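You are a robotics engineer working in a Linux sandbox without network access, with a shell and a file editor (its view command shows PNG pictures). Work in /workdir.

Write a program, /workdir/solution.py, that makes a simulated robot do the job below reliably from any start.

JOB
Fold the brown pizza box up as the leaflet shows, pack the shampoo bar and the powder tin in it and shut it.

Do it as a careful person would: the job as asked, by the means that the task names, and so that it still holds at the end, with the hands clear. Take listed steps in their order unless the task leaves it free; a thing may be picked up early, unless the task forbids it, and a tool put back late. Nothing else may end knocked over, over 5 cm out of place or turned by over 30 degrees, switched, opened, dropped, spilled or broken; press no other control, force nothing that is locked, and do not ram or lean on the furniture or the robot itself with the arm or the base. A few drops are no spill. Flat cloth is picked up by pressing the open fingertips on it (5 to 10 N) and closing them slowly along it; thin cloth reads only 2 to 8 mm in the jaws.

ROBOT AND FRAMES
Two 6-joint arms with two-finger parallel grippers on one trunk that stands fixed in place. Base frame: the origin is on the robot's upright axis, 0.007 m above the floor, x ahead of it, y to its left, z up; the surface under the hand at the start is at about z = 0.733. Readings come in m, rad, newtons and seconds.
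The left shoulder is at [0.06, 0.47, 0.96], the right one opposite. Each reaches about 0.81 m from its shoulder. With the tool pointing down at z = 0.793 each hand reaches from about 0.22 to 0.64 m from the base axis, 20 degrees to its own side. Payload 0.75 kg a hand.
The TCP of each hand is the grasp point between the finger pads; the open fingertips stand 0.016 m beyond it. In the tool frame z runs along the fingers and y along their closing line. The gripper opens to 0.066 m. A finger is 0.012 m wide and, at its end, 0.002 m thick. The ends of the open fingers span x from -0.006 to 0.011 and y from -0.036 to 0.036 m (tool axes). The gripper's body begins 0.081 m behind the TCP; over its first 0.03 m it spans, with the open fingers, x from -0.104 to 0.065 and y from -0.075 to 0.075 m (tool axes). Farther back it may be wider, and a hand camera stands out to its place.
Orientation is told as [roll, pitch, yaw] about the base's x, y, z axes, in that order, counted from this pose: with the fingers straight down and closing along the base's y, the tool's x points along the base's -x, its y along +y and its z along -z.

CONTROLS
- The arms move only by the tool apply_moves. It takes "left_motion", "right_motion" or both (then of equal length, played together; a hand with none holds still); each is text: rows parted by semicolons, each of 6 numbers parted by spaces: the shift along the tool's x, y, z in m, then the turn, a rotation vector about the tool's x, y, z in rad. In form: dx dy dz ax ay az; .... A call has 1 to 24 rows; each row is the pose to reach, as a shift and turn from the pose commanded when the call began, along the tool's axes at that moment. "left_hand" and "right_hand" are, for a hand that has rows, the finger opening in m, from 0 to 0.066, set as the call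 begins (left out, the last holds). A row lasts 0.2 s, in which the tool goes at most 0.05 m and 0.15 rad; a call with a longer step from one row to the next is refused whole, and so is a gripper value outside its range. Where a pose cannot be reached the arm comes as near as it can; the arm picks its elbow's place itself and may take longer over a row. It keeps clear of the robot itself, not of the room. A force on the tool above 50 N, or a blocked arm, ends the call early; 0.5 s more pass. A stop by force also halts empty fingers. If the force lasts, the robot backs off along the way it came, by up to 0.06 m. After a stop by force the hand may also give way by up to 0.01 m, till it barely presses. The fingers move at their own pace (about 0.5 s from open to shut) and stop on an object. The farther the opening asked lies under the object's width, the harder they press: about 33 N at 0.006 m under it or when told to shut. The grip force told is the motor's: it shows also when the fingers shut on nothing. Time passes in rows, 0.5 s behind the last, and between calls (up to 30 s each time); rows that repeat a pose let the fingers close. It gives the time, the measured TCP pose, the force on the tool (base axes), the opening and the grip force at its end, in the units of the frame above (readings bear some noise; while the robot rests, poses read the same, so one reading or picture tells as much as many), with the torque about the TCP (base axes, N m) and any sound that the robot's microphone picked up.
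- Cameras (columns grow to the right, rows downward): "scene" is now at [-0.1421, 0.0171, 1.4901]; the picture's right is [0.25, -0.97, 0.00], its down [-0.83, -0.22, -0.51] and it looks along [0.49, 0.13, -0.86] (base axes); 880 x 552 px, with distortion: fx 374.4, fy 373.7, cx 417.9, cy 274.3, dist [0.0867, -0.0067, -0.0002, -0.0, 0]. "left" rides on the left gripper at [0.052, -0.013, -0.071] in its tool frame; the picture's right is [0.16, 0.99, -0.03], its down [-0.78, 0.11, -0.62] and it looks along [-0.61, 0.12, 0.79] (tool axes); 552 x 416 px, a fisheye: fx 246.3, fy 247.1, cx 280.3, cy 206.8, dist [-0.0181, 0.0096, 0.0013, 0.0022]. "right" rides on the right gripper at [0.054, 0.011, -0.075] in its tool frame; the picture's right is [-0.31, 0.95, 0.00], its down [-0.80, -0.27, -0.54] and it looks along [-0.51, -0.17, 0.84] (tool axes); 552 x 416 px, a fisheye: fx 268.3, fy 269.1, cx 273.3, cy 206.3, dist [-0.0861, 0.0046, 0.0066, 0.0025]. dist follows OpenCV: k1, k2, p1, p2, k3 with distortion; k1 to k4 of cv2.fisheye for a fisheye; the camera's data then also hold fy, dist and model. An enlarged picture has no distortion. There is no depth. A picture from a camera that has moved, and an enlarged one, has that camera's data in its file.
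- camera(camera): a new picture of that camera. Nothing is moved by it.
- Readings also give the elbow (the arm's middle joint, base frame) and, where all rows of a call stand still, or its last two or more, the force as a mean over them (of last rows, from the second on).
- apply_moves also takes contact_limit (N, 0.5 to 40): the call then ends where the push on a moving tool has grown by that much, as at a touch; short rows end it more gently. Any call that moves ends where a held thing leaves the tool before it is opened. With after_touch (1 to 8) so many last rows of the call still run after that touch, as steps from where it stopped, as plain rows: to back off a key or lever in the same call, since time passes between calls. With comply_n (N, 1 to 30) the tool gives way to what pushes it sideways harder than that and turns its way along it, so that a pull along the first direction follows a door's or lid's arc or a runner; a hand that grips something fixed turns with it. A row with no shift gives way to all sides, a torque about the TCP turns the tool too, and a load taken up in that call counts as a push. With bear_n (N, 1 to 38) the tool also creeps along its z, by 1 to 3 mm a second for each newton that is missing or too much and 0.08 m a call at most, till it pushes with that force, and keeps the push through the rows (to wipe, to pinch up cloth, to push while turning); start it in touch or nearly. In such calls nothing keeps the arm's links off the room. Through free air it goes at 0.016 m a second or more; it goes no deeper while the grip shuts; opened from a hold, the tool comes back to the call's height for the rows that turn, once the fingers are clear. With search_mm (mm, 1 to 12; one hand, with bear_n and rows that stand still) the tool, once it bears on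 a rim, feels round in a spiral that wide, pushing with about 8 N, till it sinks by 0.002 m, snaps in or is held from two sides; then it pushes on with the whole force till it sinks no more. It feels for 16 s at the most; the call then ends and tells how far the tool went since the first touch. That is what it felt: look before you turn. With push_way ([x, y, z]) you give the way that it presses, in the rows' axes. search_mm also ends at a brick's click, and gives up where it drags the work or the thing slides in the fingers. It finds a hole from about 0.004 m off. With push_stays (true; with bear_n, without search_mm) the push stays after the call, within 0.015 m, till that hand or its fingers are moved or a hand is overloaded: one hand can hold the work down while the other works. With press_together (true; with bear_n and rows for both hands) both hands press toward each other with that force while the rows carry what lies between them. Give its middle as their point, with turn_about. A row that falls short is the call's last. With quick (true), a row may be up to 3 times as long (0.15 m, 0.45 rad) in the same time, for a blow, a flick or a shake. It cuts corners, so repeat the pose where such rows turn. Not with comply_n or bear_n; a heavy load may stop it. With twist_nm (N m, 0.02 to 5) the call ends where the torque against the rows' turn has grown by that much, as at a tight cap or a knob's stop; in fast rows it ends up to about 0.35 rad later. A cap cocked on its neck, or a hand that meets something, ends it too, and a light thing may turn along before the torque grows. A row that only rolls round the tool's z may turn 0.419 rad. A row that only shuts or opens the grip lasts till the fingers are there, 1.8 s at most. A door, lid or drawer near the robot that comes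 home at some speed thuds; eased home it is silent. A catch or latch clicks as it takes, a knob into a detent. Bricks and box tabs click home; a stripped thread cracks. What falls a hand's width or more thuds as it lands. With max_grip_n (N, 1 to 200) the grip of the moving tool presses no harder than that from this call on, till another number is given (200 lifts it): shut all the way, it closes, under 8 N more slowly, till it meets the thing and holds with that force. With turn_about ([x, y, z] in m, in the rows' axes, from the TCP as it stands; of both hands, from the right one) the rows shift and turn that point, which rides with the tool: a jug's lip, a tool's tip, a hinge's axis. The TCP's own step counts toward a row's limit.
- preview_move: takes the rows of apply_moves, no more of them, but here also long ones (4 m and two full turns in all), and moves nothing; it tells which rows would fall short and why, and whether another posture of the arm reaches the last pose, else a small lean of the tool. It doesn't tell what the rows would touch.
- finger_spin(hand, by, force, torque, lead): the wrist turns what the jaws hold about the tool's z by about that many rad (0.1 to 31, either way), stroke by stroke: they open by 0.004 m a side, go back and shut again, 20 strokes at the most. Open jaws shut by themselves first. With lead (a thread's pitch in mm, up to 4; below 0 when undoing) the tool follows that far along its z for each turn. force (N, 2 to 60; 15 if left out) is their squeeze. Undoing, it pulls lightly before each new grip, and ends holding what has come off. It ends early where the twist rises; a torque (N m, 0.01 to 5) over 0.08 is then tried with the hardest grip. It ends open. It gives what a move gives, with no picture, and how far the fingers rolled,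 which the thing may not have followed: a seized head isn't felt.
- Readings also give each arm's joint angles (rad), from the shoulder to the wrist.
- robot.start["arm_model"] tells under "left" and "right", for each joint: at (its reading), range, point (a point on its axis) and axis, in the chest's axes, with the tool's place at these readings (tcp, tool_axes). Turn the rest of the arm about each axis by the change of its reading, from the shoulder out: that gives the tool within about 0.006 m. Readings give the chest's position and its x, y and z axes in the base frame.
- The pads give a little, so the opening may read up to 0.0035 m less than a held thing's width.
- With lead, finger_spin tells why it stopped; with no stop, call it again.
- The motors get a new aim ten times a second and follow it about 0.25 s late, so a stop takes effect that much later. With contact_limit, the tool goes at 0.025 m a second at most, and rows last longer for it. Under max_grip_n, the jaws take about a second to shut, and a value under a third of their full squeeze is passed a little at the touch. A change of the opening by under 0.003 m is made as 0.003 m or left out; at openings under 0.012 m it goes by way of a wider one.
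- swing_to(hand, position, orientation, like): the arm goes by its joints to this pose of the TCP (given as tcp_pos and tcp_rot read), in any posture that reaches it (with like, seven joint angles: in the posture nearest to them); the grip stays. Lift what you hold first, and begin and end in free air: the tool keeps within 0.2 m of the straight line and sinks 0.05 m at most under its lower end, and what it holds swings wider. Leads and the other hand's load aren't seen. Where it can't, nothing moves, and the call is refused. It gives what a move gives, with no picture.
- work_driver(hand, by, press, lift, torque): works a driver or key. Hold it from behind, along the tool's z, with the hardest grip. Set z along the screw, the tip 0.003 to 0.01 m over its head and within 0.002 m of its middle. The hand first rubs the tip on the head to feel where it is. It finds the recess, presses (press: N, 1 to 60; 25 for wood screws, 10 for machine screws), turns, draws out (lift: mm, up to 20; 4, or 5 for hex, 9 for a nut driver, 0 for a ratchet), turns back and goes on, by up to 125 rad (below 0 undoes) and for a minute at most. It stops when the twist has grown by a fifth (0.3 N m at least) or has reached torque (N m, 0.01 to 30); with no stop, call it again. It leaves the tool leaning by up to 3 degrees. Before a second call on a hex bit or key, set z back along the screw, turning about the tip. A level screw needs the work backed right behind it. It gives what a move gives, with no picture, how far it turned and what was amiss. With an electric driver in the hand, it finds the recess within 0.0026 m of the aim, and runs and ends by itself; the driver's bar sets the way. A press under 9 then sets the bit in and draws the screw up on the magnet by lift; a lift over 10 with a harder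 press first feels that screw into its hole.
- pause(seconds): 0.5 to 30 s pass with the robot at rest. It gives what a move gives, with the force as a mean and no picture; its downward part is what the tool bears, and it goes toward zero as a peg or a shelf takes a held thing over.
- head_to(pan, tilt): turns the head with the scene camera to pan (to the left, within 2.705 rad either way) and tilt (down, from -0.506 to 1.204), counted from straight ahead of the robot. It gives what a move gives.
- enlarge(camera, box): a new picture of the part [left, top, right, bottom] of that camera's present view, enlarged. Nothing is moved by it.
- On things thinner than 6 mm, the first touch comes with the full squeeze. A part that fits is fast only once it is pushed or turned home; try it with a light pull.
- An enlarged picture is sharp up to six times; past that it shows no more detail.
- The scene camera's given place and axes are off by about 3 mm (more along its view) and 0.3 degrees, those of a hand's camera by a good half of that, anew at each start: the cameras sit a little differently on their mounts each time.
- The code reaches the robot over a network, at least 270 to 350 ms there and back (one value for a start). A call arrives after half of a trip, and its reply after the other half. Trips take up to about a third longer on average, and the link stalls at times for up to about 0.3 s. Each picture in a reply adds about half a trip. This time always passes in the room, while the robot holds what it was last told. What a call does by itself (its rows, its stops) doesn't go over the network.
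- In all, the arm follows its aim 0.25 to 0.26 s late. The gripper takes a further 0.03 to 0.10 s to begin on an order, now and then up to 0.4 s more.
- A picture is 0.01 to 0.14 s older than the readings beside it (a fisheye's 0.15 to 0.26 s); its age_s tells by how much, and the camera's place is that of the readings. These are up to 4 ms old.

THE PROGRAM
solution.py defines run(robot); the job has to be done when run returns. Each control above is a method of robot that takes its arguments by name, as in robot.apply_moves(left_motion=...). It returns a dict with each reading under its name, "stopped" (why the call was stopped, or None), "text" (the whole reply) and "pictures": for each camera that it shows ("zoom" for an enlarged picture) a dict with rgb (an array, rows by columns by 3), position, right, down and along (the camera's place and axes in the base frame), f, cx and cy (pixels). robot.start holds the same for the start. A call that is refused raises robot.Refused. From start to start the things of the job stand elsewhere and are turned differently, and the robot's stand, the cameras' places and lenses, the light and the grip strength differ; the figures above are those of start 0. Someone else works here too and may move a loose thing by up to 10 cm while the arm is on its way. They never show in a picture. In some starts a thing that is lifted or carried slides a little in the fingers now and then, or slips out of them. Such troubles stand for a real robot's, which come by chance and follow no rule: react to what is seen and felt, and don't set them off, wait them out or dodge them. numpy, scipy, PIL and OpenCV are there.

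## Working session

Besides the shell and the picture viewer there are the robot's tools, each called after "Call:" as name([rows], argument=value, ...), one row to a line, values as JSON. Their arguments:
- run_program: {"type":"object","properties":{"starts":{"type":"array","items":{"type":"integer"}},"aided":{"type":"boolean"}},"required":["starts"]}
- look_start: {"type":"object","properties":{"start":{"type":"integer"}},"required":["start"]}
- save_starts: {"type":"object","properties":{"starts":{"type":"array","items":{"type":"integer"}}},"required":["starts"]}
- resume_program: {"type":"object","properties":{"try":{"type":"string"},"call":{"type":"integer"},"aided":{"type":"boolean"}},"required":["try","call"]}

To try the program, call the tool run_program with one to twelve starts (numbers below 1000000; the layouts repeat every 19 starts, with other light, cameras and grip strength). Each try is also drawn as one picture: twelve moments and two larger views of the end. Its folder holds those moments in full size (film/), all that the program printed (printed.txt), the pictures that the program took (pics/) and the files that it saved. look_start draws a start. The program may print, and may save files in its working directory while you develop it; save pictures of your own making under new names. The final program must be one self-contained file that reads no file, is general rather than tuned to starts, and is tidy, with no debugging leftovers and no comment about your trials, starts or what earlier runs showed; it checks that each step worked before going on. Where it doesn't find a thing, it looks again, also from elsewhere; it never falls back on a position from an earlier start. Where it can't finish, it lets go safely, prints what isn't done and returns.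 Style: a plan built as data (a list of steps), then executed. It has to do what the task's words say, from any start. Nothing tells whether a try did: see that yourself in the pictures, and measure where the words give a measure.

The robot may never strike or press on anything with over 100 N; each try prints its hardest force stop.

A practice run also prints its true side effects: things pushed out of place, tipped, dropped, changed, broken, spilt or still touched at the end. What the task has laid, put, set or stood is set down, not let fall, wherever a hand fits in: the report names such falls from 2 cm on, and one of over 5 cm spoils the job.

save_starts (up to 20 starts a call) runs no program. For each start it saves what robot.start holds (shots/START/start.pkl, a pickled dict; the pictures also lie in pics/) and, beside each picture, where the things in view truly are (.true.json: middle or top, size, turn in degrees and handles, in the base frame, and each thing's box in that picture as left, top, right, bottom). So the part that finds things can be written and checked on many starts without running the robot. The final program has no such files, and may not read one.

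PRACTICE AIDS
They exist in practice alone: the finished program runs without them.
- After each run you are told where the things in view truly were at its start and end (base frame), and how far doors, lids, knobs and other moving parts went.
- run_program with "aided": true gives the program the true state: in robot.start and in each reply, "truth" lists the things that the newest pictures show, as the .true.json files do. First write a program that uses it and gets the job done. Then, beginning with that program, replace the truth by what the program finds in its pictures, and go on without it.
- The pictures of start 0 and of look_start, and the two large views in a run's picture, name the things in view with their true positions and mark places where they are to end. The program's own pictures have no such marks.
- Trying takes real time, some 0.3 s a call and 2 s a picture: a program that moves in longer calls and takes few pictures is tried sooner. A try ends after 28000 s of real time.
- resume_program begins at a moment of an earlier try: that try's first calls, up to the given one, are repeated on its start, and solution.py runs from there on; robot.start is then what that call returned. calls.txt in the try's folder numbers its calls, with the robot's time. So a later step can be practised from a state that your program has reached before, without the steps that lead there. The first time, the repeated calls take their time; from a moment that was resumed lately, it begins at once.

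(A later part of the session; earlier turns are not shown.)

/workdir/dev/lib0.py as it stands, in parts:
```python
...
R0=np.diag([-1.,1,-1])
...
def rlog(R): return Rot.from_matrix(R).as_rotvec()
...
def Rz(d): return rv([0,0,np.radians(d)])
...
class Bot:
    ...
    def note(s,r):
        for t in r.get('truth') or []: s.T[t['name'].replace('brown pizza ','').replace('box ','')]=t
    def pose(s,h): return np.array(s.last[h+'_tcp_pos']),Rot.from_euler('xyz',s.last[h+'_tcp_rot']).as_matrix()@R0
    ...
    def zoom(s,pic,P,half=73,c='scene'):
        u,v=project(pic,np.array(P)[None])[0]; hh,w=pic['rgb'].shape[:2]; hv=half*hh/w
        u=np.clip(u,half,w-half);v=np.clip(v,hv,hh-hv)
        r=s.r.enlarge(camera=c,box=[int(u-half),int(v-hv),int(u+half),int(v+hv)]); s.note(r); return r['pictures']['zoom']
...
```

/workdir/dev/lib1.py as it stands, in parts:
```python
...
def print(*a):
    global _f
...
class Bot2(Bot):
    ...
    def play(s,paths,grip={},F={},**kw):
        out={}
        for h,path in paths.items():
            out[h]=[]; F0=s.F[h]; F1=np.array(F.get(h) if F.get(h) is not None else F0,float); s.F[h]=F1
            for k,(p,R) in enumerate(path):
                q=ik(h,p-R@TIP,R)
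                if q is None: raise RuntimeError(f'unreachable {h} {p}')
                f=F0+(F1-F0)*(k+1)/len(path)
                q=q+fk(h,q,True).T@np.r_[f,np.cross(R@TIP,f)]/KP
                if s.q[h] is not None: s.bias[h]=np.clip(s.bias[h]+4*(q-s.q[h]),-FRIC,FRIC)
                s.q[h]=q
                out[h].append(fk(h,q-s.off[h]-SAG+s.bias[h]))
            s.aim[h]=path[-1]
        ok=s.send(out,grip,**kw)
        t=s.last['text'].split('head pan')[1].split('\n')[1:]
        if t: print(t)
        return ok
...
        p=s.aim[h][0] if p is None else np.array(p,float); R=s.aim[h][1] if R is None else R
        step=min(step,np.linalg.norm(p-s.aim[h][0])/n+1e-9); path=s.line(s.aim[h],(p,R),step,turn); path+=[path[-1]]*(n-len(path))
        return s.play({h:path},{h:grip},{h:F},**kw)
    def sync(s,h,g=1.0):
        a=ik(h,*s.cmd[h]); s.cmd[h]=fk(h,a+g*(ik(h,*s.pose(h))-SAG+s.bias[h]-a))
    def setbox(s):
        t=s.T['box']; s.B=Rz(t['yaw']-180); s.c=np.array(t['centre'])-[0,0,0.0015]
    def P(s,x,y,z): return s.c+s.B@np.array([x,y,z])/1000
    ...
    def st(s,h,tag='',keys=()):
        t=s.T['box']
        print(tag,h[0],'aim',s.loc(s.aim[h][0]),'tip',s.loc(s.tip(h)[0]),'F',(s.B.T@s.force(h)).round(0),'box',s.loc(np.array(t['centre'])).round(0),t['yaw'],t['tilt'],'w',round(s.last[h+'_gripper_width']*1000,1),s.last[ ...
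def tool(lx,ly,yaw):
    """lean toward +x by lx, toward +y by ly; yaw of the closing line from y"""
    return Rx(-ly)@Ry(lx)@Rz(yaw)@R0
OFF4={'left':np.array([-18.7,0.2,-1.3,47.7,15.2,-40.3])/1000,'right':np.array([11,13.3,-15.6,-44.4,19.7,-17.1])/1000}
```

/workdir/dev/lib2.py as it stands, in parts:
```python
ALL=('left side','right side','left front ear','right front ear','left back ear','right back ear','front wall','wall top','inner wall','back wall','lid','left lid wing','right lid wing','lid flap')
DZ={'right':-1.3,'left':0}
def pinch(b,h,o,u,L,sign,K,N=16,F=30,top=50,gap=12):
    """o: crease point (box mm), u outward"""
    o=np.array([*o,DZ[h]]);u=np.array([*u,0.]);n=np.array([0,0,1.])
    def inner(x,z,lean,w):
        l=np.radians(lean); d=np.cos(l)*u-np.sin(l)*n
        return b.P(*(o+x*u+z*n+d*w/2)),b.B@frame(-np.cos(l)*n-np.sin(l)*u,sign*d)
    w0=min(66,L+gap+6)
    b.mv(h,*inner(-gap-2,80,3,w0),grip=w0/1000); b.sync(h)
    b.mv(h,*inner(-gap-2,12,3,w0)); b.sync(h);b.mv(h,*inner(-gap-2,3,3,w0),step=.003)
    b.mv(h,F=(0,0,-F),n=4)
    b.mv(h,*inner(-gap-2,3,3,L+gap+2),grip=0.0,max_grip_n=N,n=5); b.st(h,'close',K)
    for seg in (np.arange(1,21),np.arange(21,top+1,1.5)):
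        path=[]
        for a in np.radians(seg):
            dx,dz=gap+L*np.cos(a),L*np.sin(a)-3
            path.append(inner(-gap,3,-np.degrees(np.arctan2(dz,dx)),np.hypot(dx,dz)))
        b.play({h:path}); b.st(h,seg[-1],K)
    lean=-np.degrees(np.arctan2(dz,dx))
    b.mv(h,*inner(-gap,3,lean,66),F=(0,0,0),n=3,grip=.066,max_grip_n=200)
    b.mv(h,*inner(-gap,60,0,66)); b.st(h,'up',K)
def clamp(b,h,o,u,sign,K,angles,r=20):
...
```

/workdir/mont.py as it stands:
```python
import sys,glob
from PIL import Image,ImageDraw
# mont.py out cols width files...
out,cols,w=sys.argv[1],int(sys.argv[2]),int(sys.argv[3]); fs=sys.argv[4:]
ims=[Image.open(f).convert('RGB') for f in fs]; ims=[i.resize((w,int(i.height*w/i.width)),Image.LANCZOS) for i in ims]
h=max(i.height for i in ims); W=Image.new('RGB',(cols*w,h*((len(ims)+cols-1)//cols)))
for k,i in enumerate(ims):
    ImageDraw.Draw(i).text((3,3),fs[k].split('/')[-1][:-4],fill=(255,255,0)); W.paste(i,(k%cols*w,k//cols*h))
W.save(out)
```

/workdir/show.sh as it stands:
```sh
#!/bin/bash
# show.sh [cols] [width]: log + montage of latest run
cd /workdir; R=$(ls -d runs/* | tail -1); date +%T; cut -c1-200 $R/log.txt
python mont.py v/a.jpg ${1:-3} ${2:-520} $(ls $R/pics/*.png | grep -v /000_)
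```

```bash
cd /workdir && python - <<'E'
s=open('dev/lib1.py').read()
s=s.replace("t=s.last['text'].split('head pan')[1].split('\\n')[1:]","t=[l for l in s.last['text'].split('\\n') if not l.startswith(('left_','right_','time_s','chest','head pan','left joints','right joints'))]")
open('dev/lib1.py','w').write(s)
s=open('dev/lib2.py').read()
s=s.replace("top=50,gap=12","top=50,gap=5").replace("for seg in (np.arange(1,21),np.arange(21,top+1,1.5)):","for seg in np.arange(1,top+1,1.).reshape(-1,5):").replace("b.play({h:path}); b.st(h,seg","b.play({h:path},{h:0.0},max_grip_n=N); b.st(h,seg")
s+='''
def drag(b,h,at,d,yaw=0,R=None):
    R=b.B@(tool(0,0,90) if R is None else R)
    b.mv(h,b.P(*at,80),R,grip=.066); b.sync(h); b.mv(h,b.P(*at,12)); b.mv(h,b.P(*at,3+DZ[h]),F=(0,0,-8),n=5)
    b.mv(h,b.aim[h][0]+[*d,0],Rz(yaw)@R,step=.008,turn=.03); b.mv(h,b.aim[h][0]+[0,0,.004],F=(0,0,0),n=3); b.mv(h,b.aim[h][0]+[0,0,.07]); b.st(h,'dragged'); b.setbox()
'''
open('dev/lib2.py','w').write(s)
E
cat > dev/e6.py <<'E'
def run(robot):
    b=Bot2(robot,OFF4); b.setbox(); P=b.P; h='right'
    K=ALL[:2]
    def prev(tag,ps,R):
        p0,Q=b.cmd[h]
        t=robot.preview_move(right_motion=';'.join(' '.join('%.5f'%x for x in np.r_[Q.T@(q-p0),rlog(Q.T@R)]) for q in ps))['text']; print(tag,t[:400])
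    b.mv('left',[.3,.1,1.0],R0); print(b.pose('left'))
    for yaw in (90,0,180):
        prev(f'plate x .32-3k yaw{yaw}',[[.4,-.2,.9]]+[[.32-.003*k,-.2,.75] for k in range(2,25)],tool(0,0,yaw*.999))
    prev('plate z .82-3k',[[.24,-.2,.9]]+[[.24,-.2,.82-.003*k] for k in range(2,25)],tool(0,0,90))
    prev('hand y -.12+3k',[[.3,-.12+.003*k,1.016] for k in range(1,25)],R0)
    b.mv('left',[.3,.3,1.0])
    pinch(b,h,(81.5,0),(1,0),48.1,-1,K); b.setbox()
    clamp(b,h,(81.5,0),(1,0),-1,K,(100,110))
    drag(b,h,(0,0),(.05,0),5)
    pinch(b,h,(-81.5,0),(-1,0),48.1,1,K); b.setbox()
    clamp(b,h,(-81.5,0),(-1,0),1,K,(110,))
    b.note(robot.pause(seconds=10)); b.st(h,'wait',K)
    b.zoom(b.sc,P(0,0,30),110)
E
cat dev/lib0.py dev/lib1.py dev/lib2.py dev/e6.py > solution.py; sed -i 's/cut -c1-200/cut -c1-420/' show.sh
```

```text
(no output)
```

Call:
run_program(starts=[4], aided=true)

```text
start 4: the program ran to its end; ended at 122 s after 66 calls; force stops 0; side effects: none; picture: runs/010_start4/film.png
truly, at the start (base frame, m): brown pizza box middle [0.344, -0.149, 0.746], turned 175.0 degrees; shampoo bar middle [0.433, 0.139, 0.759], turned 73.0 degrees; brown pizza box inside top [0.344, -0.151, 0.748], turned 175.0 degrees; powder tin middle [0.422, 0.228, 0.759], turned 35.0 degrees; brown pizza box right side middle [0.239, -0.14, 0.746], turned to -0.0 degrees (shut 90.0, open 0.0); brown pizza box front wall middle [0.353, -0.049, 0.746], turned to -0.0 degrees (shut 90.0, open 0.0); brown pizza box inner wall middle [0.358, 0.005, 0.746], turned to 0.0 degrees (shut 90.0, open 0.0); brown pizza box back wall middle [0.335, -0.25, 0.746], turned to -0.0 degrees (shut 90.0, open 0.0); brown pizza box right front ear middle [0.248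, -0.038, 0.746], turned to -0.0 degrees (shut 90.0, open 0.0); brown pizza box wall top middle [0.356, -0.022, 0.746], turned to -0.0 degrees (shut 90.0, open 0.0); brown pizza box left side middle [0.449, -0.159, 0.746], turned to -0.0 degrees (shut 90.0, open 0.0); brown pizza box right back ear middle [0.23, -0.24, 0.746], turned to 0.0 degrees (shut 90.0, open 0.0); brown pizza box left front ear middle [0.458, -0.057, 0.746], turned to -0.0 degrees (shut 90.0, open 0.0); brown pizza box left back ear middle [0.44, -0.259, 0.746], turned to 0.0 degrees (shut 90.0, open 0.0); goods tray middle [0.444, 0.186, 0.751], turned 0.0 degrees; brown pizza box lid middle [0.326, -0.345, 0.746], turned to 0.0 degrees (shut 90.0, open 0.0)
truly, at the end (base frame, m): brown pizza box middle [0.428, -0.13, 0.746], turned -178.0 degrees; shampoo bar middle [0.433, 0.139, 0.759], turned 73.0 degrees; brown pizza box inside top [0.428, -0.132, 0.748], turned -178.0 degrees; powder tin middle [0.422, 0.228, 0.759], turned 35.0 degrees; brown pizza box right side middle [0.323, -0.133, 0.753], turned to 15.0 degrees (shut 90.0, open 0.0); brown pizza box right front ear middle [0.32, -0.031, 0.753], turned to 1.0 degrees (shut 90.0, open 0.0); brown pizza box right back ear middle [0.326, -0.233, 0.753], turned to 0.4 degrees (shut 90.0, open 0.0); brown pizza box front wall middle [0.425, -0.029, 0.747], turned to 0.4 degrees (shut 90.0, open 0.0); brown pizza box back wall middle [0.431, -0.231, 0.746], turned to -0.0 degrees (shut 90.0, open 0.0); brown pizza box wall top middle [0.424, -0.002, 0.747], turned to 0.4 degrees (shut 90.0, open 0.0); brown pizza box inner wall middle [0.423, 0.025, 0.747], turned to 0.3 degrees (shut 90.0, open 0.0); brown pizza box left side middle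 [0.533, -0.127, 0.75], turned to 7.7 degrees (shut 90.0, open 0.0); brown pizza box right lid wing middle [0.339, -0.332, 0.746], turned to 0.1 degrees (shut 90.0, open 0.0); brown pizza box left front ear middle [0.53, -0.024, 0.75], turned to 0.3 degrees (shut 90.0, open 0.0); brown pizza box left back ear middle [0.536, -0.227, 0.75], turned to -0.0 degrees (shut 90.0, open 0.0); brown pizza box lid middle [0.434, -0.326, 0.746], turned to -0.0 degrees (shut 90.0, open 0.0)
truly, parts that move: brown pizza box right side turns from 90 (shut) to 0 (open) degrees: -0 at the start, -0 to 43 on the way, 15 at the end; brown pizza box front wall turns from 90 (shut) to 0 (open) degrees: -0 at the start, -0 to 0.8 on the way, 0.4 at the end; brown pizza box inner wall turns from 90 (shut) to 0 (open) degrees: 0 at the start, 0 to 0.3 on the way, 0.3 at the end; brown pizza box back wall turns from 90 (shut) to 0 (open) degrees: -0 at the start, -0 to 0.4 on the way, -0 at the end; brown pizza box right front ear turns from 90 (shut) to 0 (open) degrees: -0 at the start, -0 to 1.1 on the way, 1 at the end; brown pizza box wall top turns from 90 (shut) to 0 (open) degrees: -0 at the start, -0 to 0.4 on the way, 0.4 at the end; brown pizza box left side turns from 90 (shut) to 0 (open) degrees: -0 at the start, -0 to 30.1 on the way, 7.7 at the end; brown pizza box right back ear turns from 90 (shut) to 0 (open) degrees: 0 at the start, 0 to 0.4 on the way, 0.4 at the end
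```

```bash
cd /workdir && ./show.sh 1 700
```

```text
08:17:15
(array([0.3061, 0.0988, 1.0194]), array([[-0.9984, -0.0194,  0.0528],
       [-0.019 ,  0.9998,  0.008 ],
       [-0.053 ,  0.007 , -0.9986]]))
plate x .32-3k yaw90 every row is in reach
plate x .32-3k yaw0 every row is in reach
plate x .32-3k yaw180 every row is in reach
plate z .82-3k right hand would fall short: row 22, 23, 24 (row 22: the arm would meet the robot's body; short by 0.005 m and 0.0 rad; no clear posture reaches the last pose from here; it does with the tool turned by [-0.192, 0.192, 0.0] rad about the base axes)
hand y -.12+3k every row is in reach
close r aim [102.    0.    0.3] tip [104.    0.9   0.4] F [ 6.  4. 28.] box [2. 0. 2.] 175.0 0 w 52.6 15.3 [0.2, 0.0]
5.0 r aim [103.   -0.    2.3] tip [103.9   1.2   2.9] F [ 6.  6. 24.] box [2. 0. 2.] 175.0 0 w 52.4 14.6 [5.2, 0.0]
10.0 r aim [102.7   0.    4.4] tip [103.5   1.1   5.3] F [ 7.  7. 22.] box [1. 0. 2.] 174.0 0 w 52.2 14.3 [9.8, 0.0]
15.0 r aim [102.2  -0.    6.4] tip [102.5   0.7   7.2] F [ 9.  8. 22.] box [1. 0. 2.] 174.0 0 w 51.9 13.6 [15.0, 0.0]
20.0 r aim [101.6   0.    8.4] tip [101.3   0.6   9.6] F [ 7.  7. 23.] box [0. 0. 2.] 174.0 0 w 51.6 13.2 [19.9, 0.0]
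25.0 r aim [100.8   0.   10.4] tip [100.3   0.6  11.6] F [ 6.  6. 23.] box [0. 0. 2.] 174.0 0 w 51.2 11.5 [25.1, 0.0]
30.0 r aim [99.8 -0.  12.2] tip [99.3  1.1 13.6] F [ 4.  6. 25.] box [0. 0. 2.] 174.0 0 w 50.8 12.5 [30.1, 0.0]
35.0 r aim [98.7 -0.  14. ] tip [87.9 -2.8  3.1] F [-2. -0. 16.] box [ 7. -2.  2.] 173.0 0 w 0.0 5.5 [9.7, -0.0]
40.0 r aim [97.4  0.  15.7] tip [87.7 -2.7  3. ] F [-0.  1. 14.] box [ 7. -2.  2.] 173.0 0 w 0.0 5.3 [9.7, -0.0]
45.0 r aim [96.   0.  17.2] tip [88.4 -2.2  2.8] F [-3. -3. 22.] box [ 7. -2.  2.] 173.0 0 w 0.0 5.2 [9.2, -0.0]
50.0 r aim [94.5 -0.  18.6] tip [88.1 -1.8  2.8] F [-2. -2. 24.] box [ 7. -2.  2.] 173.0 0 w 0.0 5.5 [8.4, -0.0]
up r aim [109.5  -0.   58.7] tip [111.8   0.4  56.3] F [-5. -4.  1.] box [-6. -2.  2.] 175.0 0 w 65.8 0.0 [7.7, 0.2]
clamped r aim [81.5  0.  20.2] tip [83.1  0.9 17.6] F [ 6.  6. -3.] box [0. 0. 2.] 175.0 0 w 0.0 17.9 [7.7, 0.2]
100 r aim [78.   0.  19.9] tip [79.6  0.2 19.3] F [ 6.  5. -4.] box [0. 0. 2.] 175.0 0 w 0.0 17.9 [7.7, 0.2]
let go r aim [84.3 -0.  20. ] tip [86.2 -0.6 17.7] F [-6. -5.  3.] box [0. 0. 2.] 175.0 0 w 40.0 0.0 [7.7, 0.2]
110 r aim [74.7 -0.  19. ] tip [75.8  1.5 18.6] F [ 5.  6. -4.] box [0. 0. 2.] 175.0 0 w 0.0 18.0 [7.7, 0.2]
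let go r aim [80.8 -0.  20.2] tip [82.   0.6 19. ] F [-5. -5.  2.] box [0. 0. 2.] 175.0 0 w 40.0 0.1 [7.7, 0.2]
up r aim [81.5  0.  90.2] tip [82.9  1.  89.1] F [ 0.  0. -4.] box [0. 0. 2.] 175.0 0 w 66.0 0.1 [7.7, 0.2]
dragged r aim [49.8  4.4 75.7] tip [51.9  3.2 72.9] F [-1.  1. -4.] box [50. 10.  2.] 179.0 0 w 66.0 0.1 []
close r aim [-102.     0.     0.3] tip [-107.3   -0.3    1.9] F [-5. -2. 35.] box [-4.  1.  2.] 179.0 0 w 53.4 15.5 [7.7, 0.5]
5.0 r aim [-103.     0.     2.3] tip [-107.    -0.5    3.8] F [-8. -7. 34.] box [-4.  2.  2.] 179.0 0 w 53.2 15.1 [7.7, 5.0]
10.0 r aim [-102.7   -0.     4.4] tip [-106.2   -0.6    6.2] F [-10.  -9.  35.] box [-4.  2.  2.] 179.0 0 w 53.1 14.8 [7.7, 10.0]
15.0 r aim [-102.2   -0.     6.4] tip [-104.8    0.3    8. ] F [-9. -8. 35.] box [-3.  3.  2.] 179.0 0 w 52.8 14.0 [7.7, 14.8]
20.0 r aim [-101.6    0.     8.4] tip [-102.7    1.6    9.8] F [-10. -10.  37.] box [-1.  4.  2.] 179.0 0 w 52.4 13.2 [7.7, 19.7]
25.0 r aim [-100.8   -0.    10.4] tip [-101.     2.6   11.5] F [-11. -10.  36.] box [-0.  5.  2.] 179.0 0 w 52.0 12.7 [7.7, 24.3]
30.0 r aim [-99.8   0.   12.2] tip [-98.9   3.9  13.2] F [-10. -11.  36.] box [1. 7. 2.] 179.0 0 w 51.7 13.5 [7.7, 29.2]
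35.0 r aim [-98.7   0.   14. ] tip [-95.5   6.2  14.6] F [-11.  -9.  38.] box [3. 9. 2.] 179.0 0 w 51.4 12.4 [7.7, 33.6]
40.0 r aim [-97.4  -0.   15.7] tip [-93.8   6.8  16.2] F [-12. -11.  40.] box [ 4. 10.  2.] 179.0 0 w 50.8 13.6 [7.7, 38.4]
45.0 r aim [-96.   -0.   17.2] tip [-93.8   9.9  16.5] F [-13. -10.  39.] box [ 7. 11.  2.] 178.0 0 w 45.1 12.1 [7.7, 39.3]
50.0 r aim [-94.5  -0.   18.6] tip [-91.5  11.2  17.5] F [-13. -11.  40.] box [ 9. 13.  2.] 178.0 0 w 45.1 12.2 [7.7, 43.0]
up r aim [-109.5    0.    58.7] tip [-110.6    0.6   61.6] F [ 4.  5. -2.] box [7. 9. 2.] 179.0 0 w 66.0 0.0 [7.7, 19.0]
clamped r aim [-81.5   0.   20.2] tip [-82.   -0.4  21. ] F [-3. -4.  2.] box [32.  7.  2.] -178.0 0 w 0.0 18.2 [7.7, 15.0]
110 r aim [-74.7   0.   19. ] tip [-75.7   1.1  19.7] F [-5. -4.  2.] box [32.  7.  2.] -178.0 0 w 0.0 18.0 [7.7, 15.0]
let go r aim [-80.8   0.   20.2] tip [-81.9   2.4  20.5] F [ 5.  4. -3.] box [32.  7.  2.] -178.0 0 w 40.0 0.0 [7.7, 15.0]
up r aim [-81.5  -0.   90.2] tip [-81.4  -0.2  89.3] F [ 0.  1. -3.] box [0. 0. 2.] -178.0 0 w 66.0 0.1 [7.7, 15.0]
wait r aim [-81.5  -0.   90.2] tip [-81.4  -0.2  89.3] F [ 0.  1. -3.] box [0. 0. 2.] -178.0 0 w 66.0 0.1 [7.7, 15.0]
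```

```bash
cd /workdir && ls && ls dev runs && cat dev/lib0.py dev/lib1.py dev/lib2.py
```

```text
dev
geo.py
mont.py
pics
rect.py
runs
shots
show.sh
solution.py
start0
tab.py
v
dev:
cal0.py
cal1.py
e1.py
e2.py
e3.py
e4.py
e5.py
e6.py
id.py
id2.py
id3.py
lib0.py
lib1.py
lib2.py

runs:
002_start6
003_start6
004_start4
005_start4
006_start4
007_start4
008_start4
009_start4
010_start4
import numpy as np, cv2, pickle
from scipy.spatial.transform import Rotation as Rot, Slerp
np.set_printoptions(precision=4,suppress=True,linewidth=200)
R0=np.diag([-1.,1,-1])
def rv(v): return Rot.from_rotvec(np.asarray(v,float)).as_matrix()
def rlog(R): return Rot.from_matrix(R).as_rotvec()
def Rx(d): return rv([np.radians(d),0,0])
def Ry(d): return rv([0,np.radians(d),0])
def Rz(d): return rv([0,0,np.radians(d)])
def unit(v): v=np.asarray(v,float); return v/np.linalg.norm(v)
def frame(z,y):
    z=unit(z); y=unit(np.asarray(y,float)-z*np.dot(y,z)); return np.stack([np.cross(y,z),y,z],1)
H=('left','right')
class Bot:
    def __init__(s,robot):
        s.r=robot; s.last=robot.start; s.cmd={h:s.pose(h) for h in H}; s.T={}; s.note(robot.start)
    def note(s,r):
        for t in r.get('truth') or []: s.T[t['name'].replace('brown pizza ','').replace('box ','')]=t
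    def pose(s,h): return np.array(s.last[h+'_tcp_pos']),Rot.from_euler('xyz',s.last[h+'_tcp_rot']).as_matrix()@R0
    def force(s,h): return np.array(s.last[h+'_contact_force'])
    def send(s,paths,grip={},**kw):
        n=max(len(p) for p in paths.values())
        paths={h:list(p)+[p[-1]]*(n-len(p)) for h,p in paths.items()}
        for k in range(0,n,24):
            a=dict(kw)
            for h,p in paths.items():
                p0,Q=s.cmd[h]
                a[h+'_motion']=';'.join(' '.join('%.5f'%x for x in np.r_[Q.T@(q-p0),rlog(Q.T@R)]) for q,R in p[k:k+24])
                if h in grip and grip[h] is not None: a[h+'_hand']=grip[h]
            s.last=s.r.apply_moves(**a); s.note(s.last)
            for h,p in paths.items(): s.cmd[h]=p[k:k+24][-1]
            if s.last['stopped']:
                print('STOP',s.last['stopped'])
                for h in paths: s.cmd[h]=s.pose(h)
                return False
        return True
    def line(s,a,b,step=0.04,turn=0.14):
        w=rlog(a[1].T@b[1]); n=int(max(1,np.ceil(np.linalg.norm(b[0]-a[0])/step),np.ceil(np.linalg.norm(w)/turn)))
        return [(a[0]+(b[0]-a[0])*k/n,a[1]@rv(w*k/n)) for k in range(1,n+1)]
    def go(s,h,p=None,R=None,grip=None,step=0.04,turn=0.14,**kw):
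        p=s.cmd[h][0] if p is None else np.array(p,float); R=s.cmd[h][1] if R is None else R
        return s.send({h:s.line(s.cmd[h],(p,R),step,turn)},{h:grip},**kw)
    def show(s,h,tag=''):
        p,R=s.pose(h); print(tag,h,'t',s.last['time_s'],'pos',p,'err mm',((p-s.cmd[h][0])*1000).round(1),'deg',np.degrees(rlog(R@s.cmd[h][1].T)).round(1),'F',s.force(h),'w',s.last[h+'_gripper_width'])
    def cam(s,c):
        r=s.r.camera(camera=c); s.note(r); return r['pictures'][c]
    def zoom(s,pic,P,half=73,c='scene'):
        u,v=project(pic,np.array(P)[None])[0]; hh,w=pic['rgb'].shape[:2]; hv=half*hh/w
        u=np.clip(u,half,w-half);v=np.clip(v,hv,hh-hv)
        r=s.r.enlarge(camera=c,box=[int(u-half),int(v-hv),int(u+half),int(v+hv)]); s.note(r); return r['pictures']['zoom']
def project(m,P):
    D=P-m['position']; z=D@np.array(m['along']); x=D@np.array(m['right']); y=D@np.array(m['down'])
    if m.get('model')=='fisheye':
        r=np.hypot(x,y); t=np.arctan2(r,z); k=m['dist']; q=t*(1+k[0]*t**2+k[1]*t**4+k[2]*t**6+k[3]*t**8)/np.maximum(r,1e-9); x,y=x*q,y*q
    else:
        x,y=x/z,y/z
        if 'dist' in m:
            k=m['dist']; r=x*x+y*y; q=1+k[0]*r+k[1]*r*r+k[4]*r**3
            x,y=x*q+2*k[2]*x*y+k[3]*(r+2*x*x),y*q+k[2]*(r+2*y*y)+2*k[3]*x*y
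    return np.stack([m['f']*x+m['cx'],m.get('fy',m['f'])*y+m['cy']],-1)
SG={'left':-1.,'right':1.}
SH={h:np.array([0.06,-0.47*SG[h],0.96]) for h in H}
L1,L2,L3,A1=0.30585,0.3,0.1997,0.196
def rz(a): c,s=np.cos(a),np.sin(a); return np.array([[c,-s,0],[s,c,0],[0,0,1.]])
def ry(a): c,s=np.cos(a),np.sin(a); return np.array([[c,0,s],[0,1.,0],[-s,0,c]])
def fk(h,q,jac=False):
    s=SG[h]; A=rz(s*q[0]); e=SH[h]+L1*(A@ry(q[1]+A1))[:,2]; B=A@ry(q[1]+q[2]); w=e+L2*B[:,2]
    C=B@rz(s*q[3]); R=C@ry(q[4])@rz(s*q[5]); p=w+L3*R[:,2]
    if not jac: return p,R
    ax=np.array([s*A[:,2],A[:,1],A[:,1],s*B[:,2],C[:,1],s*R[:,2]]); at=np.array([SH[h],SH[h],e,w,w,w])
    return np.r_[np.cross(ax,p-at).T,ax.T]
def ik(h,p,R):
    s=SG[h]; w=p-L3*R[:,2]-SH[h]; a=np.arctan2(w[1],w[0]); d=np.linalg.norm(w)
    c=(d*d-L1*L1-L2*L2)/(2*L1*L2)
    if abs(c)>1: return None
    bend=np.arccos(c); up=np.arctan2(np.hypot(w[0],w[1]),w[2])-np.arctan2(L2*np.sin(bend),L1+L2*c)
    W=(rz(a)@ry(up+bend)).T@R
    return np.array([s*a,up-A1,bend+A1,s*np.arctan2(W[1,2],W[0,2]),np.arccos(np.clip(W[2,2],-1,1)),s*np.arctan2(W[2,1],-W[2,0])])
TIP=np.array([0.003,0,0.016])
FRIC=np.array([5.4,12.5,6.5,2,1.3,6])/1000; SAG=np.array([0,9,-4,0,6,0])/1000
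KP=np.array([43,265,227,78,37,10.4])
_f=None
def print(*a):
    global _f
    _f=_f or open('log.txt','w'); _f.write(' '.join(str(x) for x in a)+'\n'); _f.flush()
class Bot2(Bot):
    def __init__(s,robot,off):
        super().__init__(robot); s.off=off; s.F={h:np.zeros(3) for h in H}; s.q={h:None for h in H}; s.bias={h:np.zeros(6) for h in H}; s.aim={h:s.tip(h) for h in H}; s.sc=robot.start['pictures'].get('scene')
    def tip(s,h):
        p,R=s.pose(h); p,R=fk(h,ik(h,p,R)+s.off[h]); return p+R@TIP,R
    def play(s,paths,grip={},F={},**kw):
        out={}
        for h,path in paths.items():
            out[h]=[]; F0=s.F[h]; F1=np.array(F.get(h) if F.get(h) is not None else F0,float); s.F[h]=F1
            for k,(p,R) in enumerate(path):
                q=ik(h,p-R@TIP,R)
                if q is None: raise RuntimeError(f'unreachable {h} {p}')
                f=F0+(F1-F0)*(k+1)/len(path)
                q=q+fk(h,q,True).T@np.r_[f,np.cross(R@TIP,f)]/KP
                if s.q[h] is not None: s.bias[h]=np.clip(s.bias[h]+4*(q-s.q[h]),-FRIC,FRIC)
                s.q[h]=q
                out[h].append(fk(h,q-s.off[h]-SAG+s.bias[h]))
            s.aim[h]=path[-1]
        ok=s.send(out,grip,**kw)
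        t=[l for l in s.last['text'].split('\n') if not l.startswith(('left_','right_','time_s','chest','head pan','left joints','right joints'))]
        if t: print(t)
        return ok
    def mv(s,h,p=None,R=None,grip=None,step=0.03,turn=0.1,F=None,n=1,**kw):
        p=s.aim[h][0] if p is None else np.array(p,float); R=s.aim[h][1] if R is None else R
        step=min(step,np.linalg.norm(p-s.aim[h][0])/n+1e-9); path=s.line(s.aim[h],(p,R),step,turn); path+=[path[-1]]*(n-len(path))
        return s.play({h:path},{h:grip},{h:F},**kw)
    def sync(s,h,g=1.0):
        a=ik(h,*s.cmd[h]); s.cmd[h]=fk(h,a+g*(ik(h,*s.pose(h))-SAG+s.bias[h]-a))
    def setbox(s):
        t=s.T['box']; s.B=Rz(t['yaw']-180); s.c=np.array(t['centre'])-[0,0,0.0015]
    def P(s,x,y,z): return s.c+s.B@np.array([x,y,z])/1000
    def loc(s,p): return (s.B.T@(p-s.c)*1000).round(1)
    def st(s,h,tag='',keys=()):
        t=s.T['box']
        print(tag,h[0],'aim',s.loc(s.aim[h][0]),'tip',s.loc(s.tip(h)[0]),'F',(s.B.T@s.force(h)).round(0),'box',s.loc(np.array(t['centre'])).round(0),t['yaw'],t['tilt'],'w',round(s.last[h+'_gripper_width']*1000,1),s.last[h+'_gripper_force'],[s.T[k]['now'] for k in keys if k in s.T])
def tool(lx,ly,yaw):
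    """lean toward +x by lx, toward +y by ly; yaw of the closing line from y"""
    return Rx(-ly)@Ry(lx)@Rz(yaw)@R0
OFF4={'left':np.array([-18.7,0.2,-1.3,47.7,15.2,-40.3])/1000,'right':np.array([11,13.3,-15.6,-44.4,19.7,-17.1])/1000}
ALL=('left side','right side','left front ear','right front ear','left back ear','right back ear','front wall','wall top','inner wall','back wall','lid','left lid wing','right lid wing','lid flap')
DZ={'right':-1.3,'left':0}
def pinch(b,h,o,u,L,sign,K,N=16,F=30,top=50,gap=5):
    """o: crease point (box mm), u outward"""
    o=np.array([*o,DZ[h]]);u=np.array([*u,0.]);n=np.array([0,0,1.])
    def inner(x,z,lean,w):
        l=np.radians(lean); d=np.cos(l)*u-np.sin(l)*n
        return b.P(*(o+x*u+z*n+d*w/2)),b.B@frame(-np.cos(l)*n-np.sin(l)*u,sign*d)
    w0=min(66,L+gap+6)
    b.mv(h,*inner(-gap-2,80,3,w0),grip=w0/1000); b.sync(h)
    b.mv(h,*inner(-gap-2,12,3,w0)); b.sync(h);b.mv(h,*inner(-gap-2,3,3,w0),step=.003)
    b.mv(h,F=(0,0,-F),n=4)
    b.mv(h,*inner(-gap-2,3,3,L+gap+2),grip=0.0,max_grip_n=N,n=5); b.st(h,'close',K)
    for seg in np.arange(1,top+1,1.).reshape(-1,5):
        path=[]
        for a in np.radians(seg):
            dx,dz=gap+L*np.cos(a),L*np.sin(a)-3
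            path.append(inner(-gap,3,-np.degrees(np.arctan2(dz,dx)),np.hypot(dx,dz)))
        b.play({h:path},{h:0.0},max_grip_n=N); b.st(h,seg[-1],K)
    lean=-np.degrees(np.arctan2(dz,dx))
    b.mv(h,*inner(-gap,3,lean,66),F=(0,0,0),n=3,grip=.066,max_grip_n=200)
    b.mv(h,*inner(-gap,60,0,66)); b.st(h,'up',K)
def clamp(b,h,o,u,sign,K,angles,r=20):
    o=np.array([*o,DZ[h]+1.5]);u=np.array([*u,0.]);n=np.array([0,0,1.])
    def at(a,r,x=0):
        a=np.radians(a);d=np.cos(a)*u+np.sin(a)*n
        return b.P(*(o+r*d+x*u)),b.B@frame(-d,sign*(np.sin(a)*u-np.cos(a)*n))
    b.mv(h,*at(90,70,20),grip=.066);b.mv(h,*at(90,r*.7,20))
    b.mv(h,*at(90,r,0),grip=0.0,n=6); b.st(h,'clamped',K); a0=90
    for a in angles:
        b.mv(h,*at(a0,r),grip=0.0,n=4)
        b.play({h:[at(x,r) for x in np.linspace(a0,a,8)]}); b.st(h,a,K)
        a0=a-18
        b.mv(h,*at(a0,r),grip=.04,n=3); b.st(h,'let go',K); b.setbox()
    b.mv(h,*at(90,90),grip=.066); b.st(h,'up',K)

def drag(b,h,at,d,yaw=0,R=None):
    R=b.B@(tool(0,0,90) if R is None else R)
    b.mv(h,b.P(*at,80),R,grip=.066); b.sync(h); b.mv(h,b.P(*at,12)); b.mv(h,b.P(*at,3+DZ[h]),F=(0,0,-8),n=5)
    b.mv(h,b.aim[h][0]+[*d,0],Rz(yaw)@R,step=.008,turn=.03); b.mv(h,b.aim[h][0]+[0,0,.004],F=(0,0,0),n=3); b.mv(h,b.aim[h][0]+[0,0,.07]); b.st(h,'dragged'); b.setbox()
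```

```bash
cd /workdir && cat dev/e6.py && cat dev/cal0.py dev/cal1.py && cat show.sh mont.py
```

```text
def run(robot):
    b=Bot2(robot,OFF4); b.setbox(); P=b.P; h='right'
    K=ALL[:2]
    def prev(tag,ps,R):
        p0,Q=b.cmd[h]
        t=robot.preview_move(right_motion=';'.join(' '.join('%.5f'%x for x in np.r_[Q.T@(q-p0),rlog(Q.T@R)]) for q in ps))['text']; print(tag,t[:400])
    b.mv('left',[.3,.1,1.0],R0); print(b.pose('left'))
    for yaw in (90,0,180):
        prev(f'plate x .32-3k yaw{yaw}',[[.4,-.2,.9]]+[[.32-.003*k,-.2,.75] for k in range(2,25)],tool(0,0,yaw*.999))
    prev('plate z .82-3k',[[.24,-.2,.9]]+[[.24,-.2,.82-.003*k] for k in range(2,25)],tool(0,0,90))
    prev('hand y -.12+3k',[[.3,-.12+.003*k,1.016] for k in range(1,25)],R0)
    b.mv('left',[.3,.3,1.0])
    pinch(b,h,(81.5,0),(1,0),48.1,-1,K); b.setbox()
    clamp(b,h,(81.5,0),(1,0),-1,K,(100,110))
    drag(b,h,(0,0),(.05,0),5)
    pinch(b,h,(-81.5,0),(-1,0),48.1,1,K); b.setbox()
    clamp(b,h,(-81.5,0),(-1,0),1,K,(110,))
    b.note(robot.pause(seconds=10)); b.st(h,'wait',K)
    b.zoom(b.sc,P(0,0,30),110)
import sys; sys.path.insert(0,'dev')
from lib0 import *
from scipy.optimize import least_squares
from scipy.ndimage import map_coordinates
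half=[[(0,-177),(27.5,-177),(29,-180),(61,-180),(62,-177),(76,-177),(78.5,-131.4),(78.5,-124.6),(83,-124.6),(83,-82)],
 [(84.8,-78),(84.8,-132.3),(118.5,-132.3),(128,-112.5),(128,-74)],[(129.6,-73.3),(129.6,73.3)],[(128,74),(128,108),(118.5,128),(84.8,128),(84.8,78)],
 [(81.5,78),(81.5,124.6)],[(79,131),(88,133),(97,140),(106,151),(117.5,174),(117.5,245),(79,260)],[(72.5,268),(61,306.5),(0,306.5)],
 [(26.5,-67.4),(63.5,-67.4),(63.5,-72.2),(26.5,-72.2),(26.5,-67.4)]]
P=[];N=[];ID=[];segs=[]
for l in half:
    for a,b in zip(l,l[1:]):
        a,b=np.array(a),np.array(b);L=np.linalg.norm(b-a);t=(b-a)/L;n=np.array([t[1],-t[0]])
        if L<4.5: continue
        segs.append((a,b))
        for s in np.linspace(2,L-2,max(1,int(L/2.5))):
            for m in (1,-1): P.append([m*(a+t*s)[0],(a+t*s)[1],1.5]);N.append([m*n[0],n[1],0]);ID.append(len(segs)-1)
P=np.array(P)/1000;N=np.array(N);ID=np.array(ID)
def finger(w,s):
    return np.array([[x+2.5,s*(w*500+y),z] for z,hx,y0,y1 in ((16,6,0,2),(-37,24,3,23),(-55,29,5,27),(-81,22,6,27)) for x in(-hx,hx) for y in(y0,y1)])/1000
def cam(m,p,R): m=dict(m);m['position']=p;m['right'],m['down'],m['along']=R.T;return m
def campose(m): return m['position'],np.stack([m['right'],m['down'],m['along']],1)
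def fit(m,Pw,Nw,mask,name=None):
    rgb=m['rgb'].astype('f');c=cv2.GaussianBlur(rgb[...,0]-rgb[...,2],(0,0),.7)
    p0,Q0=campose(m);x=np.zeros(6)
    pr=lambda x,X:project(cam(m,p0+x[:3],rv(x[3:])@Q0),X)
    for rad in (25,25,15,15,8,5,3,3):
        u=pr(x,Pw);t=pr(x,Pw+np.cross([0,0,1.],Nw)*1e-4)-u;n=np.stack([-t[:,1],t[:,0]],1);n/=np.linalg.norm(n,axis=1)[:,None]
        n*=np.sign(np.sum(n*(pr(x,Pw+Nw*1e-4)-u),1))[:,None]
        s=np.arange(-rad,rad+.01,.25);S=u[:,None]+s[None,:,None]*n[:,None]
        f=lambda im,S:map_coordinates(im,[S[...,1],S[...,0]],order=1)
        g=(f(c,S-n[:,None])-f(c,S+n[:,None]))*(f(mask,S)>.99)
        k=g.argmax(1);ok=(g.max(1)>12)&(f(mask,u)>.99)&(k>0)&(k<len(s)-1);E=u+s[k,None]*n
        r=least_squares(lambda x:np.r_[np.sum((pr(x,Pw[ok])-E[ok])*n[ok],1),x[:3]*rad*20],x,loss='cauchy',f_scale=rad/6,x_scale=.01);x=r.x
    res=r.fun[:-3]
    if name:
        im=cv2.resize(m['rgb'][...,::-1],None,fx=2,fy=2)
        for a in pr(x,Pw)[ok]: cv2.circle(im,tuple(((a+.5)*2-.5).round().astype(int)),1,(255,0,0),-1)
        cv2.imwrite(name,im)
    return p0+x[:3],rv(x[3:])@Q0,ok,E,n,np.median(abs(res))
if __name__=='__main__':
    log,z,T=pickle.load(open(sys.argv[1]+'/log.pkl','rb'))
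    c=np.array(T['box']['centre']);d=np.array(T['lid']['centre'])-T['inner wall']['centre'];B=rz(np.arctan2(d[1],d[0])-np.pi/2)
    out=[]
    for i,e in enumerate(log):
        m=e['pic'];h=e['h'];r=e['r']
        if m is None: continue
        p=np.array(r[h+'_tcp_pos']);R=Rot.from_euler('xyz',r[h+'_tcp_rot']).as_matrix()@R0
        mask=np.ones(m['rgb'].shape[:2],'f')
        for s in(1,-1):
            V=finger(.066,s);V=np.concatenate([V*a+V.mean(0)*0+np.roll(V,4,0)*(1-a) for a in(0,.3,.6)])
            cv2.fillConvexPoly(mask,cv2.convexHull(project(m,V@R.T+p).astype('i')),0)
        mask[cv2.blur(m['rgb'].max(2),(9,9))<15]=0
        mask=cv2.erode(mask,np.ones((13,13)))
        pc,Q,ok,E,n,res=fit(m,P@B.T+c,N@B.T,mask,f'v/c{len(out)}.png')
        p0,Q0=campose(m);D=Q@Q0.T;tip=p+R[:,2]*.016;tt=pc+D@(tip-p0)
        q=ik(h,p,R)
        print(h,ok.sum(),res.round(2),'tip',((tt-tip)*1000).round(1),'rot(arm frame)',np.degrees(rz(SG[h]*q[0]).T@rlog(D)).round(1),q.round(2))
        out.append(dict(h=h,p=p,R=R,q=q,m={k:v for k,v in m.items() if k!='rgb'},pc=pc,Q=Q,ok=ok,E=E,n=n,res=res,qc=ik(h,*e['cmd']),qprev=ik(h,*log[i-2]['cmd'])))
    pickle.dump((out,c,B),open(sys.argv[1]+'/fit.pkl','wb'))
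import sys; sys.path.insert(0,'dev')
from cal0 import *
out,c,B=pickle.load(open(sys.argv[1]+'/fit.pkl','rb'))
def grav(h,q):
    s=SG[h]; A=rz(s*q[0]); e=SH[h]+L1*(A@ry(q[1]+A1))[:,2]; Bm=A@ry(q[1]+q[2]); w=e+L2*Bm[:,2]
    C=Bm@rz(s*q[3]); R=C@ry(q[4])@rz(s*q[5])
    ax=np.array([s*A[:,2],A[:,1],A[:,1],s*Bm[:,2],C[:,1],s*R[:,2]]); at=np.array([SH[h],SH[h],e,w,w,w])
    t=np.zeros(6)
    for n,m,x in ((2,.8,SH[h]*.3+e*.7),(3,.75,e*.3+w*.7),(6,.75,w+.08*R[:,2]-.01*R[:,0])):
        t[:n]+=(np.cross(ax,x-at)@[0,0,-9.8*m])[:n]
    return t
for h in H:
    D=[e for e in out if e['h']==h]
    for name,act in (('off',[0]),('off+cam',[0,1]),('off+cam+base',[0,1,2]),('off+cam+grav',[0,1,3]),('off+cam+back',[0,1,4]),('off+cam+scale',[0,1,5]),('off+cam+grav+tanh',[0,1,3,6]),('off+cam+tanh',[0,1,6]),('off+cam+grav+back',[0,1,3,4]),('all',[0,1,2,3,4,6])):
        def res(y):
            x=np.zeros((7,6));x[act]=y.reshape(-1,6);o=[]
            for e in D:
                p0,Q0=campose(e['m']);t=e['R'].T@(p0-e['p'])+x[1,:3];Qt=rv(x[1,3:])@e['R'].T@Q0
                g=grav(h,e['q'])
                p,R=fk(h,e['q']+x[0]+x[3]*g+x[4]*np.sign(e['qc']-e['qprev'])+x[5]*e['q']+x[6]*np.tanh(g/.05))
                p=rv(x[2,3:])@(p-c)+c+x[2,:3];R=rv(x[2,3:])@R
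                tip=Q0.T@(e['p']+.016*e['R'][:,2]-p0)
                o.append(np.r_[(p+R@(t+Qt@tip)-e['pc']-e['Q']@tip)*1000,np.degrees(rlog(R@Qt@e['Q'].T))*3])
            return np.r_[np.ravel(o),y*10,x[1]*100]
        r=least_squares(res,np.zeros(6*len(act)));f=r.fun[:6*len(D)].reshape(-1,6)
        print(h,name,(f.std(0)/[1,1,1,3,3,3]).round(2))
        if name in('off+cam','off+cam+grav','off+cam+grav+tanh','all'): print((r.x.reshape(-1,6)*1000).round(1))
#!/bin/bash
# show.sh [cols] [width]: log + montage of latest run
cd /workdir; R=$(ls -d runs/* | tail -1); date +%T; cut -c1-420 $R/log.txt
python mont.py v/a.jpg ${1:-3} ${2:-520} $(ls $R/pics/*.png | grep -v /000_)
import sys,glob
from PIL import Image,ImageDraw
# mont.py out cols width files...
out,cols,w=sys.argv[1],int(sys.argv[2]),int(sys.argv[3]); fs=sys.argv[4:]
ims=[Image.open(f).convert('RGB') for f in fs]; ims=[i.resize((w,int(i.height*w/i.width)),Image.LANCZOS) for i in ims]
h=max(i.height for i in ims); W=Image.new('RGB',(cols*w,h*((len(ims)+cols-1)//cols)))
for k,i in enumerate(ims):
    ImageDraw.Draw(i).text((3,3),fs[k].split('/')[-1][:-4],fill=(255,255,0)); W.paste(i,(k%cols*w,k//cols*h))
W.save(out)
```

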